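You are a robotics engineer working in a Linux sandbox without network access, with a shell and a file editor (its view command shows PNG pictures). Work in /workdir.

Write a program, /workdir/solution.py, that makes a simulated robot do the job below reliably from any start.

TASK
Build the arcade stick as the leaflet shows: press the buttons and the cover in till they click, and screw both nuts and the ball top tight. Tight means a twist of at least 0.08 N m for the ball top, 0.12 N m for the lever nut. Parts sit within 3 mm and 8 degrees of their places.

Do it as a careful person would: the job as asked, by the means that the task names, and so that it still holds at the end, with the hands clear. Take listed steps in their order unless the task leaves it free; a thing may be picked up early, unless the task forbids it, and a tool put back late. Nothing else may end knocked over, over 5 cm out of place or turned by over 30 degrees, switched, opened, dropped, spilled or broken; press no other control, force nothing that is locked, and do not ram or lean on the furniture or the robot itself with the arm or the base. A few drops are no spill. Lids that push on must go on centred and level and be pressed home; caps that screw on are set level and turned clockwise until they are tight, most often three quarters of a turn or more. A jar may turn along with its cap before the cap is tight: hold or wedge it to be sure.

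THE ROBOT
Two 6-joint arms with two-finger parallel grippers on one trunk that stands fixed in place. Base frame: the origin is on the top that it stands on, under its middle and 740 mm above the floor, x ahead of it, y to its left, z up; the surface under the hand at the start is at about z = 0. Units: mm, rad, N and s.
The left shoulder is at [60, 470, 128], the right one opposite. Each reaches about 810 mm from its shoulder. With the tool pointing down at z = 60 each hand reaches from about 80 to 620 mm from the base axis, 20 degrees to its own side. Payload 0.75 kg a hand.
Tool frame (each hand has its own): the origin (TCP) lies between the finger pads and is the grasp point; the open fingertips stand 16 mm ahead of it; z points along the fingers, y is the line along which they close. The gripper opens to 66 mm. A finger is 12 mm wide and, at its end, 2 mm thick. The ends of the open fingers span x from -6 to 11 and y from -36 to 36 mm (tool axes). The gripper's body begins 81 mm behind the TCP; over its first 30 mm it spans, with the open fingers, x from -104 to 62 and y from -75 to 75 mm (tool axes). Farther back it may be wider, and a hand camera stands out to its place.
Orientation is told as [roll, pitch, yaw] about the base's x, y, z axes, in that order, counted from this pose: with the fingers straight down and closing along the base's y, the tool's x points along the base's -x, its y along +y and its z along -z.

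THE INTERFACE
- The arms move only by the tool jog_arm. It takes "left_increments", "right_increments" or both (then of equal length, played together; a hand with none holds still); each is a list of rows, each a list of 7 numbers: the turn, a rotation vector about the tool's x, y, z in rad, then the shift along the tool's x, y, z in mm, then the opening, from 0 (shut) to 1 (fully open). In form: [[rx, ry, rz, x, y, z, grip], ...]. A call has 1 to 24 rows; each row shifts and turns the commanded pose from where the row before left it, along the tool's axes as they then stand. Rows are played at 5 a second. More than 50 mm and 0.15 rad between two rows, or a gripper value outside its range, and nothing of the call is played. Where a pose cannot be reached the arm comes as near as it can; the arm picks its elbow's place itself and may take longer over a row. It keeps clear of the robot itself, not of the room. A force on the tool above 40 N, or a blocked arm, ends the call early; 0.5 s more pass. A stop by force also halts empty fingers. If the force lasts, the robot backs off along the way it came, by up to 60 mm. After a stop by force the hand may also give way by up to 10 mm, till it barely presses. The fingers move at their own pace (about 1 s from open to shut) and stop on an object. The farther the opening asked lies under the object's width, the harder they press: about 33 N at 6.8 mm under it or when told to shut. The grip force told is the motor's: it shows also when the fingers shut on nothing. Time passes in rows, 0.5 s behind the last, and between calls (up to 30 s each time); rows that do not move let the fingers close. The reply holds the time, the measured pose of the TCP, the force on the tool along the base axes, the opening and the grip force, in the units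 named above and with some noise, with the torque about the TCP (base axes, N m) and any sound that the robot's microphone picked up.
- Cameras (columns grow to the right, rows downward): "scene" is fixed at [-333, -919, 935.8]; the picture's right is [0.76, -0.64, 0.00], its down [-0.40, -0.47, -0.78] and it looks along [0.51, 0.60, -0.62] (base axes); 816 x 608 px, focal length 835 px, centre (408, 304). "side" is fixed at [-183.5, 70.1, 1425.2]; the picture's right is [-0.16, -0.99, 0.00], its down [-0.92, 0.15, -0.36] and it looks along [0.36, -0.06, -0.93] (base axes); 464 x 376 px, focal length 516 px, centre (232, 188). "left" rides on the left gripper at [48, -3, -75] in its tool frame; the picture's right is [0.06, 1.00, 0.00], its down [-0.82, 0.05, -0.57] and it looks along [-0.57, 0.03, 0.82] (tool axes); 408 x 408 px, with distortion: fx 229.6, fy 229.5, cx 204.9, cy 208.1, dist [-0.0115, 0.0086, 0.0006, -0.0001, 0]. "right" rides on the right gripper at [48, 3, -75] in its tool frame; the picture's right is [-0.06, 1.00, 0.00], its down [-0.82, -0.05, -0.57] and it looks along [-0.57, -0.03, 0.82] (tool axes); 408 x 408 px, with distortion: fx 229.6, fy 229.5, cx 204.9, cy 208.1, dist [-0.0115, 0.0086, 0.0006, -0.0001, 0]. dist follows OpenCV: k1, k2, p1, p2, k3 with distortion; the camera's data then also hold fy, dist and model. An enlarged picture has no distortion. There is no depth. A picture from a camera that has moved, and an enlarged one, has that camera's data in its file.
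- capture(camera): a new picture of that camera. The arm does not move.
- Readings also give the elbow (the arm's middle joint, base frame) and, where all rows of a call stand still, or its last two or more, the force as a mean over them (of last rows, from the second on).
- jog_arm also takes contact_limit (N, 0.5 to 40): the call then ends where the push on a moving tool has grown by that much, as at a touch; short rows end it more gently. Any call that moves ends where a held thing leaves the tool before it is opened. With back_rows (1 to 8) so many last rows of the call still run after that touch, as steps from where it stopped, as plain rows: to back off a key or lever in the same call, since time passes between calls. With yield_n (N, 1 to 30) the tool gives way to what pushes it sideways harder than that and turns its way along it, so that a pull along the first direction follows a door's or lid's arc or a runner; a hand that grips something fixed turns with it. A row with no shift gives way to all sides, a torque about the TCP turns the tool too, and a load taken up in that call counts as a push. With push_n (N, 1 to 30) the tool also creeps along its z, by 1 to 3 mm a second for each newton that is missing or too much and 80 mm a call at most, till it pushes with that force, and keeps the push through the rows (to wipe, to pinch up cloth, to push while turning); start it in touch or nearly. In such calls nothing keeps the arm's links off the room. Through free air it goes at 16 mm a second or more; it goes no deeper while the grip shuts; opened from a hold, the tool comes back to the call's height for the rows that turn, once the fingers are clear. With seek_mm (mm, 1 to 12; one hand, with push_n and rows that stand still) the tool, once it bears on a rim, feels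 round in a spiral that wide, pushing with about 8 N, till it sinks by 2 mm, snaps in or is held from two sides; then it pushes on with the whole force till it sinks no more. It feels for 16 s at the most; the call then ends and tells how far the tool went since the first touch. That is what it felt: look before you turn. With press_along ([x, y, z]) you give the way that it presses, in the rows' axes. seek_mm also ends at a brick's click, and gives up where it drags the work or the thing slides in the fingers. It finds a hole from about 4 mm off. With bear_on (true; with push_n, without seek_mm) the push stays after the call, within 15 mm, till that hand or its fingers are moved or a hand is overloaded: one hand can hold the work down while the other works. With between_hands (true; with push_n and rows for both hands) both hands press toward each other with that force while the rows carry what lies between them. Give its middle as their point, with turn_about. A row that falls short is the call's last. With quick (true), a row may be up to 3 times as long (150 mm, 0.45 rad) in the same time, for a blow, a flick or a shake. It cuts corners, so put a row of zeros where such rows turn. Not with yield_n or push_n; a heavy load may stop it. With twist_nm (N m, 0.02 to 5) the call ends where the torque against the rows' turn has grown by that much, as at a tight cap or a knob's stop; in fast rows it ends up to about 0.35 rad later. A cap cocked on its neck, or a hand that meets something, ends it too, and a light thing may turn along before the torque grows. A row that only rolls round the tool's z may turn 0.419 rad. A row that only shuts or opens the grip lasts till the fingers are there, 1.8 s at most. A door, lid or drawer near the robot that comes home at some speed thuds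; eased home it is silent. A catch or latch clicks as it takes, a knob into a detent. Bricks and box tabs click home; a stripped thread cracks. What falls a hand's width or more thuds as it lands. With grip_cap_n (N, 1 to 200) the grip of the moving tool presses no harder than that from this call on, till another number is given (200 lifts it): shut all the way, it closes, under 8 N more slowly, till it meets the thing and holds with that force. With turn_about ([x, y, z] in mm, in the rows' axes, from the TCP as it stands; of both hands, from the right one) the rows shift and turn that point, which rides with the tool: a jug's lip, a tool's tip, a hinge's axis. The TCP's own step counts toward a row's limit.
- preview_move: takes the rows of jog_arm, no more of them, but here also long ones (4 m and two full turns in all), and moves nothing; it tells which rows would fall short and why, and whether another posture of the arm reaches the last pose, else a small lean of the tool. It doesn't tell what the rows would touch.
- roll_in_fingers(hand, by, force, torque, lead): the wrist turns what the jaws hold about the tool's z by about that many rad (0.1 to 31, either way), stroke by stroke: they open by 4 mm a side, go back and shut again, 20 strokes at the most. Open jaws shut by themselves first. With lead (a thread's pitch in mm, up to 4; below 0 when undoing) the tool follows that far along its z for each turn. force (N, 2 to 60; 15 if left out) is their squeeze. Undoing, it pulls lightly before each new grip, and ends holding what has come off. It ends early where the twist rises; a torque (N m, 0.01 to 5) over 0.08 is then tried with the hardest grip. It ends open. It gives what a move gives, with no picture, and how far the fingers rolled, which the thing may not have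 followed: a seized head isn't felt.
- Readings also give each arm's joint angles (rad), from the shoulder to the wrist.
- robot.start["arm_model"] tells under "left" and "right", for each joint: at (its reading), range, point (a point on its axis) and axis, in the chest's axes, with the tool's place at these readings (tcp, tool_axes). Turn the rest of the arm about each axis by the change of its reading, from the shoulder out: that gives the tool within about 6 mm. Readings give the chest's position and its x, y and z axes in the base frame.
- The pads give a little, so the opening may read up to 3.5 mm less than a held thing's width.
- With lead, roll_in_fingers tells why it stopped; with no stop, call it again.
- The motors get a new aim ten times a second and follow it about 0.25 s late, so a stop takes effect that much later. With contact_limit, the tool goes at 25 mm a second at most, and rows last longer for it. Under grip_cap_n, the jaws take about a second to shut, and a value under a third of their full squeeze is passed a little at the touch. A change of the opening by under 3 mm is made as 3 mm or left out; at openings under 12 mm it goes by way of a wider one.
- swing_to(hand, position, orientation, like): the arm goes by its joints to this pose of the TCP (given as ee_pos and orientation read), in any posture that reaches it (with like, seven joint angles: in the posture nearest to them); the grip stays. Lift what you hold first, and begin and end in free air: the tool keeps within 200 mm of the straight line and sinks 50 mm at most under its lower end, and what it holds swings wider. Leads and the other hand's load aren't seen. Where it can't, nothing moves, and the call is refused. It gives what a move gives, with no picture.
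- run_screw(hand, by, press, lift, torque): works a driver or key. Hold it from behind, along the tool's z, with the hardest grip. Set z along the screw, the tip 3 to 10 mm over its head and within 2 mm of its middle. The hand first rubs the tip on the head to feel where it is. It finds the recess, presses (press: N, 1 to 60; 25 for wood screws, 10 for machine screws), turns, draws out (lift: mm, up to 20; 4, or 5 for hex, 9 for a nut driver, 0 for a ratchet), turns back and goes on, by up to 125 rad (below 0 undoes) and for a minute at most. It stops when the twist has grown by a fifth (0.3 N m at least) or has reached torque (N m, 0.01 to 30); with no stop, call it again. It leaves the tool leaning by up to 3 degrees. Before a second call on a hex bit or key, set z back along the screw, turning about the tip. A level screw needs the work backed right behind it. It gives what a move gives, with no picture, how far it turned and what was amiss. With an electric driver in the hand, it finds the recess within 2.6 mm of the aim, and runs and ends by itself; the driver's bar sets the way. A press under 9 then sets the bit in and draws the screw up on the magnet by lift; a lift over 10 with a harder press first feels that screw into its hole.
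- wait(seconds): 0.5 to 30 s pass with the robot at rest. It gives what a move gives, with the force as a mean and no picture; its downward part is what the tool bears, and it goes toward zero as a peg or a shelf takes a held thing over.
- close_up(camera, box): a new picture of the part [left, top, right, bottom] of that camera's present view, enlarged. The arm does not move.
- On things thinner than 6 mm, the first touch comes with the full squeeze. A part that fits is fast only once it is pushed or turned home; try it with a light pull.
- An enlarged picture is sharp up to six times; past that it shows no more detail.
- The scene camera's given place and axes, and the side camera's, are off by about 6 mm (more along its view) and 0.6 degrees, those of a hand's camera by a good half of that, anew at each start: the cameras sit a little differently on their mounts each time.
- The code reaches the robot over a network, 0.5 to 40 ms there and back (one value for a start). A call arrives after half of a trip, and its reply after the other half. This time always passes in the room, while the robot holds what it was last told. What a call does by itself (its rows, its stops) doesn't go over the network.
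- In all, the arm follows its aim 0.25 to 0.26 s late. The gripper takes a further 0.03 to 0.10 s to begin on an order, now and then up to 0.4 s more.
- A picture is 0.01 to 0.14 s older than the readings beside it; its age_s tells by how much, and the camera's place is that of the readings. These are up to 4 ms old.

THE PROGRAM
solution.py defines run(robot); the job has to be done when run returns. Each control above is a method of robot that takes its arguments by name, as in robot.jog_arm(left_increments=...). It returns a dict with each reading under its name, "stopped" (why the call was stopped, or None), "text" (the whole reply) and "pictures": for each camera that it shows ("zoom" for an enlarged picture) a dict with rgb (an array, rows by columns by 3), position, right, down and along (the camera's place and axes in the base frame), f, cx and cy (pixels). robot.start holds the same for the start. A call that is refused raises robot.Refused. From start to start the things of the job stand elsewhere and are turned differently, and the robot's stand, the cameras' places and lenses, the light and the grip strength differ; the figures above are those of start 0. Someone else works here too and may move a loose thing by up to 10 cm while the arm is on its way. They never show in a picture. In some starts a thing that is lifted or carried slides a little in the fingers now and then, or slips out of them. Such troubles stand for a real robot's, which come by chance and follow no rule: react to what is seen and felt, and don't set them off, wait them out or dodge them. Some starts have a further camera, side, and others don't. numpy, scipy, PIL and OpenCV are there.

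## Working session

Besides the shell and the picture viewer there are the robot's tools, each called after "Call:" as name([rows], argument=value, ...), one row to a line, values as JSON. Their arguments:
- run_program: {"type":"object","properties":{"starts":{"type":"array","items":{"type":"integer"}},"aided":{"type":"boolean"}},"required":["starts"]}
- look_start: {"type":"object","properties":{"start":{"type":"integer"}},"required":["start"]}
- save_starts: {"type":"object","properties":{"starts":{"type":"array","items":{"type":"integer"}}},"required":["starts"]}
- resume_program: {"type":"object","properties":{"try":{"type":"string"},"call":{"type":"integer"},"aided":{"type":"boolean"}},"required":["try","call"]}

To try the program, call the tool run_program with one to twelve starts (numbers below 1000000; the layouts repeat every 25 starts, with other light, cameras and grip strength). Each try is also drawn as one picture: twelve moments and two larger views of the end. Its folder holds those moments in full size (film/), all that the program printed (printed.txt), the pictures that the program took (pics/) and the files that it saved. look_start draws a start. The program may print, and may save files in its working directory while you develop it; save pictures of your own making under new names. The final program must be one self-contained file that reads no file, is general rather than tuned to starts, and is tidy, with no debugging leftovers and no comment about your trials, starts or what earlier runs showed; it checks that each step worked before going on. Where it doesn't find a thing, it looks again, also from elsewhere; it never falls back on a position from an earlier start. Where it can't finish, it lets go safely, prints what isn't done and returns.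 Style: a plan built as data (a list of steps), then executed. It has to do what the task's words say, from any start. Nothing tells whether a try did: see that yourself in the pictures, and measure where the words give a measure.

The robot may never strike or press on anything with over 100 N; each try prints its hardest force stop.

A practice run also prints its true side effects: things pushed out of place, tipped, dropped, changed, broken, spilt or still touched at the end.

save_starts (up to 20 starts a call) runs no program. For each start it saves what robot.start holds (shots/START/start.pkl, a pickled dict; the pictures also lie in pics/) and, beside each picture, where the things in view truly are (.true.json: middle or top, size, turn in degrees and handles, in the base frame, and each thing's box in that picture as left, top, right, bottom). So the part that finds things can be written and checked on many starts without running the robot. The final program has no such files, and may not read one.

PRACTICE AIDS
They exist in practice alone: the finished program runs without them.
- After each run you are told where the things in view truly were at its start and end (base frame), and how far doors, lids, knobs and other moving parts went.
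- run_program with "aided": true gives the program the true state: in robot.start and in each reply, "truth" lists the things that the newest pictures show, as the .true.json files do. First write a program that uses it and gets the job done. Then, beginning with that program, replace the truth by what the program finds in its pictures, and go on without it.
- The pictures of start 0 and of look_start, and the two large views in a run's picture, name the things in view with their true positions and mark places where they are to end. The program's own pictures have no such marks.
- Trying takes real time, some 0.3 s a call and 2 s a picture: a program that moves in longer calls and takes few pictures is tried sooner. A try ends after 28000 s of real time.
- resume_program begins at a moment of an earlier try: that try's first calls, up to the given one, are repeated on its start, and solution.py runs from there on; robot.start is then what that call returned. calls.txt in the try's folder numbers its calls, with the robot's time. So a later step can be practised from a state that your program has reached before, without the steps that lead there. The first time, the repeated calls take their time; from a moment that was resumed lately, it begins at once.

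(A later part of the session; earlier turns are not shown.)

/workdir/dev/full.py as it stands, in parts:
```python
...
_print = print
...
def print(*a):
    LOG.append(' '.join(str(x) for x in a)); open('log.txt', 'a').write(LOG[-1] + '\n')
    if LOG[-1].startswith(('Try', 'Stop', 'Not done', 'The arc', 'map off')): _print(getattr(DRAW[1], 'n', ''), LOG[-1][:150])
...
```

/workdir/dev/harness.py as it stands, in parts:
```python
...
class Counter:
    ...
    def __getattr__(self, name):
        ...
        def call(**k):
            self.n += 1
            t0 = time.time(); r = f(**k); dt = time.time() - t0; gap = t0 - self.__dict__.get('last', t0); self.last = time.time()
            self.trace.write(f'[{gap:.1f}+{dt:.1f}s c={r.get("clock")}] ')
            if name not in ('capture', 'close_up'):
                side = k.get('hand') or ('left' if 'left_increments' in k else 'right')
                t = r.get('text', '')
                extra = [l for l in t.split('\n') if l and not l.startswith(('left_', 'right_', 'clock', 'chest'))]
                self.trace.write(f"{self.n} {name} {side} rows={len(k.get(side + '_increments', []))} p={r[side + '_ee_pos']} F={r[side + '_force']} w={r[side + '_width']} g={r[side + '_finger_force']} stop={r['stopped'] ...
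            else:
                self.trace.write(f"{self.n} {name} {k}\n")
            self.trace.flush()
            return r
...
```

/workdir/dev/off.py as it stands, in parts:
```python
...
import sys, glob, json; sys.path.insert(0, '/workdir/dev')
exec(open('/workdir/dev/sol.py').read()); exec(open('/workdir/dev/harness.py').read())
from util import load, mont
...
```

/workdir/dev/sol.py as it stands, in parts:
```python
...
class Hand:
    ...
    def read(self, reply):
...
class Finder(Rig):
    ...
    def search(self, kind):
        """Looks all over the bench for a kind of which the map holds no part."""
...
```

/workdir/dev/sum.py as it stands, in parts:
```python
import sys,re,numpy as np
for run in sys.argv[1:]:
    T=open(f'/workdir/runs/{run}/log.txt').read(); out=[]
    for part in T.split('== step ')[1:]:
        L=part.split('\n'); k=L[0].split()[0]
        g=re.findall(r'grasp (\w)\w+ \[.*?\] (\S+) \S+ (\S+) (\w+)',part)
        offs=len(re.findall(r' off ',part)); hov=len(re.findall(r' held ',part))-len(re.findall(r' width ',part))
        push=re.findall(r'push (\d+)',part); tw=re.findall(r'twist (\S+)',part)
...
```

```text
                                                                                             ~^^^^^^^^^^^^^^^^^^
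KeyError: 'right_ee_pos'

start 109: the program crashed; ended at 144 s after 84 calls; force stops 0; side effects: none; picture: runs/040_start109/film.png
truly, at the start (base frame, mm): arcade stick case middle [271.0, -4.0, 29.0], turned -90.0 degrees; lever unit middle [257.0, 348.0, 39.0], turned -90.0 degrees; shaft sleeve middle [437.0, 256.0, 20.0], turned -36.0 degrees; dust disc middle [624.0, 289.0, 5.0], turned -1.0 degrees; encoder board middle [27.0, 212.0, 7.0], turned 53.0 degrees; large push button middle [284.0, -310.0, 17.0], turned -90.0 degrees; large push button middle [497.0, -341.0, 13.0], turned 107.0 degrees; large push button middle [373.0, -483.0, 13.0], turned 125.0 degrees; large push button middle [413.0, 56.0, 13.0], turned 118.0 degrees; large push button middle [422.0, -331.0, 17.0], turned 20.0 degrees; large push button middle [346.0, -310.0, 17.0], turned -90.0 degrees; large push button middle [318.0, -356.0, 17.0], turned -92.0 degrees; large push button middle [415.0, -390.0, 17.0], turned -177.0 degrees; small push button middle [104.0, -126.0, 13.0], turned -1.0 degrees; small push button middle [284.0, -248.0, 17.0], turned -90.0 degrees; small push button middle [421.0, -138.0, 13.0], turned -122.0 degrees
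truly, at the end (base frame, mm): arcade stick case middle [271.0, -4.0, 29.0], turned -90.0 degrees; lever unit middle [257.0, 348.0, 39.0], turned -90.0 degrees; shaft sleeve middle [437.0, 256.0, 20.0], turned -36.0 degrees; dust disc middle [624.0, 289.0, 5.0], turned -1.0 degrees; encoder board middle [27.0, 212.0, 7.0], turned 53.0 degrees; large push button middle [284.0, -310.0, 17.0], turned -90.0 degrees; large push button middle [497.0, -341.0, 13.0], turned 107.0 degrees; large push button middle [373.0, -483.0, 13.0], turned 125.0 degrees; large push button middle [413.0, 56.0, 13.0], turned 118.0 degrees; large push button middle [422.0, -331.0, 17.0], turned 20.0 degrees; large push button middle [346.0, -310.0, 17.0], turned -90.0 degrees; large push button middle [318.0, -356.0, 17.0], turned -92.0 degrees; large push button middle [415.0, -390.0, 17.0], turned -177.0 degrees; small push button middle [104.0, -126.0, 13.0], turned -1.0 degrees; small push button middle [284.0, -248.0, 17.0], turned -90.0 degrees; small push button middle [421.0, -138.0, 13.0], turned -122.0 degrees
Traceback (most recent call last):
  File "solution.py", line 2579, in run
    drop_steps(job, ks, ks)
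    ~~~~~~~~~~^^^^^^^^^^^^^
  File "solution.py", line 2564, in drop_steps
    try: job.carry_out(PLAN[k])
         ~~~~~~~~~~~~~^^^^^^^^^
  File "solution.py", line 2529, in _step
    _carry(job, step)
    ~~~~~~^^^^^^^^^^^
  File "solution.py", line 2363, in carry_out
    self.fetch(step)
    ~~~~~~~~~~^^^^^^
  File "solution.py", line 2166, in fetch
    self.take(step)
    ~~~~~~~~~^^^^^^
  File "solution.py", line 2153, in take
    if grasp.hand.permits(grasp.postures):
       ~~~~~~~~~~~~~~~~~~^^^^^^^^^^^^^^^^
  File "solution.py", line 1069, in permits
    text = self.robot.preview_move(**{self.side + "_increments": rows_through([self.command] + poses, 1.0)})["text"]
           ~~~~~~~~~~~~~~~~~~~~~~~^^^^^^^^^^^^^^^^^^^^^^^^^^^^^^^^^^^^^^^^^^^^^^^^^^^^^^^^^^^^^^^^^^^^^^^^^^
  File "solution.py", line 2438, in call
    self.trace.write(f"{self.n} {name} {side} rows={len(k.get(side + '_increments', []))} p={r[side + '_ee_pos']} F={r[side + '_force']} w={r[side + '_width']} g={r[side + '_finger_force']} stop={r['stopped']} {extra}\n")
                                                                                             ~^^^^^^^^^^^^^^^^^^
KeyError: 'left_ee_pos'

start 110: the program crashed; ended at 145 s after 84 calls; force stops 0; side effects: none; picture: runs/040_start110/film.png
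truly, at the start (base frame, mm): arcade stick case middle [260.0, 29.0, 29.0], turned -86.0 degrees; lever unit middle [245.0, 409.0, 39.0], turned -98.0 degrees; shaft sleeve middle [435.0, 378.0, 20.0], turned 132.0 degrees; dust disc middle [492.0, 421.0, 5.0], turned -177.0 degrees; encoder board middle [322.0, 538.0, 7.0], turned 59.0 degrees; large push button middle [284.0, -260.0, 17.0], turned -90.0 degrees; large push button middle [404.0, -328.0, 17.0], turned -54.0 degrees; large push button middle [178.0, -421.0, 13.0], turned -168.0 degrees; large push button middle [278.0, -415.0, 13.0], turned 3.0 degrees; large push button middle [427.0, -29.0, 13.0], turned -80.0 degrees; large push button middle [346.0, -260.0, 17.0], turned -90.0 degrees; large push button middle [432.0, -245.0, 17.0], turned 99.0 degrees; large push button middle [415.0, -108.0, 13.0], turned -116.0 degrees; small push button middle [166.0, -272.0, 13.0], turned 135.0 degrees; small push button middle [284.0, -198.0, 17.0], turned -90.0 degrees; small push button middle [504.0, -195.0, 13.0], turned 3.0 degrees
truly, at the end (base frame, mm): arcade stick case middle [260.0, 29.0, 29.0], turned -86.0 degrees; lever unit middle [245.0, 409.0, 39.0], turned -98.0 degrees; shaft sleeve middle [435.0, 378.0, 20.0], turned 132.0 degrees; dust disc middle [492.0, 421.0, 5.0], turned -177.0 degrees; encoder board middle [322.0, 538.0, 7.0], turned 59.0 degrees; large push button middle [284.0, -260.0, 17.0], turned -90.0 degrees; large push button middle [404.0, -328.0, 17.0], turned -54.0 degrees; large push button middle [178.0, -421.0, 13.0], turned -168.0 degrees; large push button middle [278.0, -415.0, 13.0], turned 3.0 degrees; large push button middle [427.0, -29.0, 13.0],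 turned -80.0 degrees; large push button middle [346.0, -260.0, 17.0], turned -90.0 degrees; large push button middle [432.0, -245.0, 17.0], turned 99.0 degrees; large push button middle [415.0, -108.0, 13.0], turned -116.0 degrees; small push button middle [166.0, -272.0, 13.0], turned 135.0 degrees; small push button middle [284.0, -198.0, 17.0], turned -90.0 degrees; small push button middle [504.0, -195.0, 13.0], turned 3.0 degrees
Traceback (most recent call last):
  File "solution.py", line 2579, in run
    drop_steps(job, ks, ks)
    ~~~~~~~~~~^^^^^^^^^^^^^
  File "solution.py", line 2564, in drop_steps
    try: job.carry_out(PLAN[k])
         ~~~~~~~~~~~~~^^^^^^^^^
  File "solution.py", line 2529, in _step
    _carry(job, step)
    ~~~~~~^^^^^^^^^^^
  File "solution.py", line 2363, in carry_out
    self.fetch(step)
    ~~~~~~~~~~^^^^^^
  File "solution.py", line 2166, in fetch
    self.take(step)
    ~~~~~~~~~^^^^^^
  File "solution.py", line 2153, in take
    if grasp.hand.permits(grasp.postures):
       ~~~~~~~~~~~~~~~~~~^^^^^^^^^^^^^^^^
  File "solution.py", line 1069, in permits
    text = self.robot.preview_move(**{self.side + "_increments": rows_through([self.command] + poses, 1.0)})["text"]
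           ~~~~~~~~~~~~~~~~~~~~~~~^^^^^^^^^^^^^^^^^^^^^^^^^^^^^^^^^^^^^^^^^^^^^^^^^^^^^^^^^^^^^^^^^^^^^^^^^^
  File "solution.py", line 2438, in call
    self.trace.write(f"{self.n} {name} {side} rows={len(k.get(side + '_increments', []))} p={r[side + '_ee_pos']} F={r[side + '_force']} w={r[side + '_width']} g={r[side + '_finger_force']} stop={r['stopped']} {extra}\n")
                                                                                             ~^^^^^^^^^^^^^^^^^^
KeyError: 'left_ee_pos'

start 111: the program crashed; ended at 240 s after 129 calls; force stops 0; side effects: none; picture: runs/040_start111/film.png
truly, at the start (base frame, mm): arcade stick case middle [275.0, 35.0, 29.0], turned -90.0 degrees; lever unit middle [232.0, 393.0, 39.0], turned 169.0 degrees; shaft sleeve middle [515.0, 292.0, 16.0], turned 86.0 degrees; dust disc middle [145.0, 342.0, 5.0], turned 90.0 degrees; encoder board middle [272.0, 278.0, 11.0], turned -34.0 degrees; large push button middle [284.0, -260.0, 17.0], turned -90.0 degrees; large push button middle [486.0, -242.0, 13.0], turned 22.0 degrees; large push button middle [395.0, -418.0, 13.0], turned -115.0 degrees; large push button middle [409.0, -305.0, 17.0], turned 45.0 degrees; large push button middle [138.0, -50.0, 13.0], turned 70.0 degrees; large push button middle [346.0, -260.0, 17.0], turned -90.0 degrees; large push button middle [480.0, -308.0, 13.0], turned -84.0 degrees; large push button middle [57.0, -248.0, 13.0], turned -9.0 degrees; small push button middle [416.0, -54.0, 13.0], turned -81.0 degrees; small push button middle [284.0, -198.0, 17.0], turned -90.0 degrees; small push button middle [268.0, -306.0, 17.0], turned -1.0 degrees
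truly, at the end (base frame, mm): arcade stick case middle [275.0, 35.0, 29.0], turned -90.0 degrees; lever unit middle [232.0, 393.0, 39.0], turned 169.0 degrees; shaft sleeve middle [515.0, 292.0, 16.0], turned 86.0 degrees; dust disc middle [145.0, 342.0, 5.0], turned 90.0 degrees; encoder board middle [337.0, 116.0, 34.0], turned -90.0 degrees; large push button middle [284.0, -260.0, 17.0], turned -90.0 degrees; large push button middle [486.0, -242.0, 13.0], turned 22.0 degrees; large push button middle [395.0, -418.0, 13.0], turned -115.0 degrees; large push button middle [409.0, -305.0, 17.0], turned 45.0 degrees; large push button middle [138.0, -50.0, 13.0], turned 70.0 degrees; large push button middle [346.0, -260.0, 17.0], turned -90.0 degrees; large push button middle [480.0, -308.0, 13.0], turned -84.0 degrees; large push button middle [57.0, -248.0, 13.0], turned -9.0 degrees; small push button middle [416.0, -54.0, 13.0], turned -81.0 degrees; small push button middle [284.0, -198.0, 17.0], turned -90.0 degrees; small push button middle [268.0, -306.0, 17.0], turned -1.0 degrees
83 map off: {}
93 Try DROP encoder board at [277.87 269.26  94.9 ] 40.46142956561547
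94 Trying again: the encoder board has slipped out
Traceback (most recent call last):
  File "solution.py", line 2579, in run
    drop_steps(job, ks, ks)
    ~~~~~~~~~~^^^^^^^^^^^^^
  File "solution.py", line 2564, in drop_steps
    try: job.carry_out(PLAN[k])
         ~~~~~~~~~~~~~^^^^^^^^^
  File "solution.py", line 2529, in _step
    _carry(job, step)
    ~~~~~~^^^^^^^^^^^
  File "solution.py", line 2363, in carry_out
    self.fetch(step)
    ~~~~~~~~~~^^^^^^
  File "solution.py", line 2166, in fetch
    self.take(step)
    ~~~~~~~~~^^^^^^
  File "solution.py", line 2153, in take
    if grasp.hand.permits(grasp.postures):
       ~~~~~~~~~~~~~~~~~~^^^^^^^^^^^^^^^^
  File "solution.py", line 1069, in permits
    text = self.robot.preview_move(**{self.side + "_increments": rows_through([self.command] + poses, 1.0)})["text"]
           ~~~~~~~~~~~~~~~~~~~~~~~^^^^^^^^^^^^^^^^^^^^^^^^^^^^^^^^^^^^^^^^^^^^^^^^^^^^^^^^^^^^^^^^^^^^^^^^^^
  File "solution.py", line 2438, in call
    self.trace.write(f"{self.n} {name} {side} rows={len(k.get(side + '_increments', []))} p={r[side + '_ee_pos']} F={r[side + '_force']} w={r[side + '_width']} g={r[side + '_finger_force']} stop={r['stopped']} {extra}\n")
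                                                                                             ~^^^^^^^^^^^^^^^^^^
KeyError: 'left_ee_pos'
```

```bash
cd /workdir; python3 - <<'E'
s=open('/workdir/dev/harness.py').read()
s=s.replace("if name not in ('capture', 'close_up'):","if name == 'preview_move':\n                self.trace.write(f\"{self.n} {name} {r['text'][:150]!r}\\n\")\n            elif name not in ('capture', 'close_up'):")
open('/workdir/dev/harness.py','w').write(s)
open('/workdir/dev/guard.py','w').write('''
_dev_run = run
def run(robot):
    try: _dev_run(robot)
    except Exception as e:
        open('log.txt', 'a').write(traceback.format_exc()); _print('CRASH', repr(e)[:200])
''')
open('/workdir/dev/ev.py','w').write('''import sys,re
for run in sys.argv[1:]:
    print('##',run)
    for l in open(f'/workdir/runs/{run}/log.txt'):
        if re.search(r'DROP|Trying|Stopped|examined|hand over|grasp |Error|hole|shove|done|leads',l):
            l=re.sub(r'np.float64|array','',l); l=re.sub(r'(\\d)\\.\\d+(?=[ \\],])',lambda m:m[0] if m[0].startswith('0.') and 'examined' in l and '[' not in l[m.start():] else m[1],l); print('  ',re.sub(r' +',' ',l).strip()[:150])
''')
E
python3 dev/ev.py 040_start100 040_start101 040_start104 040_start107 040_start108 | cut -c1-130
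```

```text
## 040_start100
   83 grasp left [583 288 0. ] 1 28 0 True
   Try DROP encoder board at [457 186 120] 20.3587260707602
   Trying again: the encoder board has slipped out
   99 leads [] [([434, 186, 14. ]), ([466, 306, 14. ])]
   107 examined encoder board [434 186 14. ] [442 185 20.05] 0.82 18.44
   107 grasp left [440 185 12] 25 23 40 True
   Trying again: the encoder board does not go onto its seat
   198 examined encoder board [ 95 220 18] [ 92 221 7] 0.88 0.15
## 040_start101
   83 grasp left [296 241 4. ] 1 28 0 True
   Try DROP encoder board at [306 200 121] 17.81481471428593
   Trying again: the encoder board has slipped out
   96 leads [([314, 201, 11 ])] [([309, 205, 14. ])]
   104 examined encoder board [314 201 11 ] [313 202 17] 0.81 7.84
   104 grasp left [313 201 9] 2 28 0 True
   [ck 127] step 0 done, 113 s real, clock 232.6
   127 grasp left [224 241 4. ] 1 62 0 True
   Try DROP cover at [276 151 102] 49.762929031111895
   Trying again: the cover has slipped out
   140 leads [([281, 228 , 9 ])] [([279, 230, 14. ])]
   149 examined cover [281 228 9 ] [281 228 8] 0.82 0.71
   149 grasp left [281 228 4. ] 1 62 0 True
   [ck 183] step 1 done, 111 s real, clock 338.3
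   183 grasp right [ 274 -250 4. ] 0 39 0 True
   Try DROP white button at [ 288 -201 107] 40.23457500863486
   Trying again: the white button has slipped out
   197 leads [([ 227, -265 , 17])] [([ 223, -266, 13]), ([ 472, -164, 13])]
   206 examined white button [ 227 -265 17] [ 227 -265 17] 0.66 0.09
   206 grasp right [ 227 -265 4. ] 0 39 0 True
   Trying again: the white button has moved
   215 leads [([ 297, -263, 17])] [([ 301, -265, 13]), ([ 475, -180, 13])]
   224 examined white button [ 297 -263 17] [ 297 -263 17] 0.65 0.03
   224 grasp right [ 297 -263 4. ] 0 39 0 True
   [ck 253] step 2 done, 165 s real, clock 503.1
   253 grasp right [ 274 -311 4. ] 0 45 0 True
   Try DROP red button at [ 269 -243 109] 27.935351014575318
   Trying again: the red button has slipped out
   266 leads [] [([ 236, -215, 14. ])]
   275 examined red button [ 236 -215 14. ] [ 236 -223 19] 0.73 82.57
   275 grasp right [ 223 -221 17] 4 45 90 True
   283 hand over right 2 4 0 90 [0 0 1 1 1 1] [ 1 0 0 -0 1 2]
   [ck 315] step 5 done, 169 s real, clock 649.1
   315 grasp right [ 398 -328 4. ] 0 45 0 True
   Try DROP blue button at [ 362 -277 103] 20.991157233457866
   Trying again: the blue button has slipped out
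   330 leads [] []
   332 leads [] []
   335 leads [] []
## 040_start104
   83 grasp left [290 241 4. ] 1 28 0 True
   Try DROP encoder board at [307 170 118] 43.180809891901404
   Trying again: the encoder board has slipped out
   96 leads [] [([301, 179, 14. ])]
   104 examined encoder board [301 179 14. ] [304 168 18] 0.76 18.92
   107 leads [] []
   110 leads [] []
   153 leads [] [([308, 187, 14. ]), ([308, 190, 14. ]), ([314, 175 , 14. ]), ([314, 178, 14. ]), ([303, 176, 14. ]), ([301, 177, 
   160 examined encoder board [303 176 14. ] [304 168 18] 0.72 18.82
   205 leads [] [([309, 175, 14. ]), ([307, 177, 14. ])]
   212 examined encoder board [309 175 14. ] [304 168 18] 0.78 18.87
   Stopped no encoder board is to be seen
## 040_start107
   83 grasp left [306 237 4. ] 1 28 0 True
   Try DROP encoder board at [315 189 118] 28.766754087884355
   Trying again: the encoder board has slipped out
   96 leads [([330, 185, 11 ])] [([322, 194, 14. ])]
   104 examined encoder board [330 185 11 ] [328 189 18 ] 0.82 8.69
   104 grasp left [328 188 10] 4 28 0 True
   [ck 134] step 0 done, 120 s real, clock 241.1
   134 grasp left [234 238 4. ] 1 62 0 True
   Try DROP cover at [250 202 111] 39.49910491861323
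   Trying again: the cover has slipped out
   147 leads [([235, 270, 9 ])] [([234, 270, 14. ])]
   154 examined cover [235 270 9 ] [235 270.5 10.83] 0.85 3.16
## 040_start108
   83 grasp left [366 289 4. ] 1 28 0 True
   Try DROP encoder board at [355 177 109] 37.6157093341027
   Trying again: the encoder board has slipped out
   99 leads [([403, 161, 7 ])] [([402 , 173, 14. ])]
   106 examined encoder board [403 161 7 ] [400.86 164 18] 0.87 15.38
   106 grasp left [400 166 11] 8 28 12 True
   [ck 163] step 0 done, 162 s real, clock 275.2
   163 grasp left [231 241 4. ] 1 62 0 True
   Try DROP cover at [304 125 131] 19.991802900890004
   Trying again: the cover has slipped out
   176 leads [([306, 223 , 9 ])] [([306, 225, 14. ])]
   185 examined cover [306 223 9 ] [306 224 12] 0.84 171.51
   185 grasp left [305 224 18] 2 54 180 True
   196 hand over left 6 7 40 140 [0 0 1 1 1 0 ] [ 1 -0 1 -0 0 -2]
   Trying again: the right hand cannot reach there
   Trying again: the right hand cannot reach there
   Trying again: the right hand cannot reach there
   Trying again: the right hand cannot reach there
   Trying again: the right hand cannot reach there
   Trying again: the right hand cannot reach there
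   Trying again: the right hand cannot reach there
   Trying again: the right hand cannot reach there
   Trying again: the right hand cannot reach there
   Stopped the cover could not be fitted
   233 grasp right [ 283 -248 4. ] 0 39 0 True
   Try DROP white button at [ 321 -121 150] 29.652816652162716
   Trying again: the white button has slipped out
   248 leads [] [([393, 21, 13]), ([ 463, -161, 13])]
   257 examined white button [ 463 -161 13] [ 478 -157 -0.29] 0.37 20.35
   264 examined white button [393 21 13] [388 21 12] 0.73 82.47
   268 leads [] [([390, 18, 13]), ([467, -21, 13])]
   274 examined white button [467 -21 13] [479 -29 16] 0.13 97.3
   276 leads [] [([394, 17, 13]), ([ 205 , -224, 13])]
   283 examined white button [ 205 -224 13] [ 209 -216 5] 0.1 132.06
```

```bash
cd /workdir; wc -l src/*.py; ls dev runs | head -150
```

```text
   222 src/a_geometry.py
   205 src/b_vision.py
   410 src/c_parts.py
   480 src/d_hand.py
   194 src/e_room.py
   149 src/f_bench.py
   429 src/g_skills.py
   236 src/h_fit.py
    94 src/i_job.py
  2419 total
dev:
a1.py
a2.py
a3.py
a4.py
b1.py
build.sh
d1.py
d2.py
d3.py
d4.py
dbg.py
drop.py
e1.py
e2.py
e3.py
ed.py
ev.py
f1.py
full.py
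g1.py
g2.py
guard.py
h1.py
h2.py
harness.py
j1.py
j2.py
k1.py
kin0.py
m1.py
m2.py
mont.py
off.py
p1.py
q1.py
q2.py
q3.py
q4.py
q5.py
q6.py
q7.py
r1.py
r2.py
sol.py
sum.py
t1.py
t2.py
t3.py
t4.py
t5.py
t6.py
t7.py
util.py
vis0.py
x1.py
x2.py
x3.py
x4.py
x5.py
x6.py
x7.py
x8.py
z1.py
z2.py
z3.py
z4.py

runs:
003_start3
004_start0
005_start5
006_start1
006_start7
006_start8
007_start1
008_start3
009_start3
010_start0
010_start1
010_start10
010_start13
010_start17
010_start2
010_start5
010_start7
011_start3
012_start3
013_start0
014_start0
015_start0
016_start0
017_start0
018_start0
019_start0
020_start0
021_start0
022_start0
023_start0
024_start0
025_start0
026_start0
027_start0
028_start0
029_start0
030_start0
031_start0
032_start0
033_start0
034_start2
035_start60
035_start65
036_start53
036_start54
036_start56
036_start58
036_start59
036_start61
036_start62
036_start64
037_start0
037_start1
037_start2
038_start53
039_start53
040_start100
040_start101
040_start102
040_start103
040_start104
040_start105
040_start106
040_start107
040_start108
040_start109
040_start110
040_start111
```

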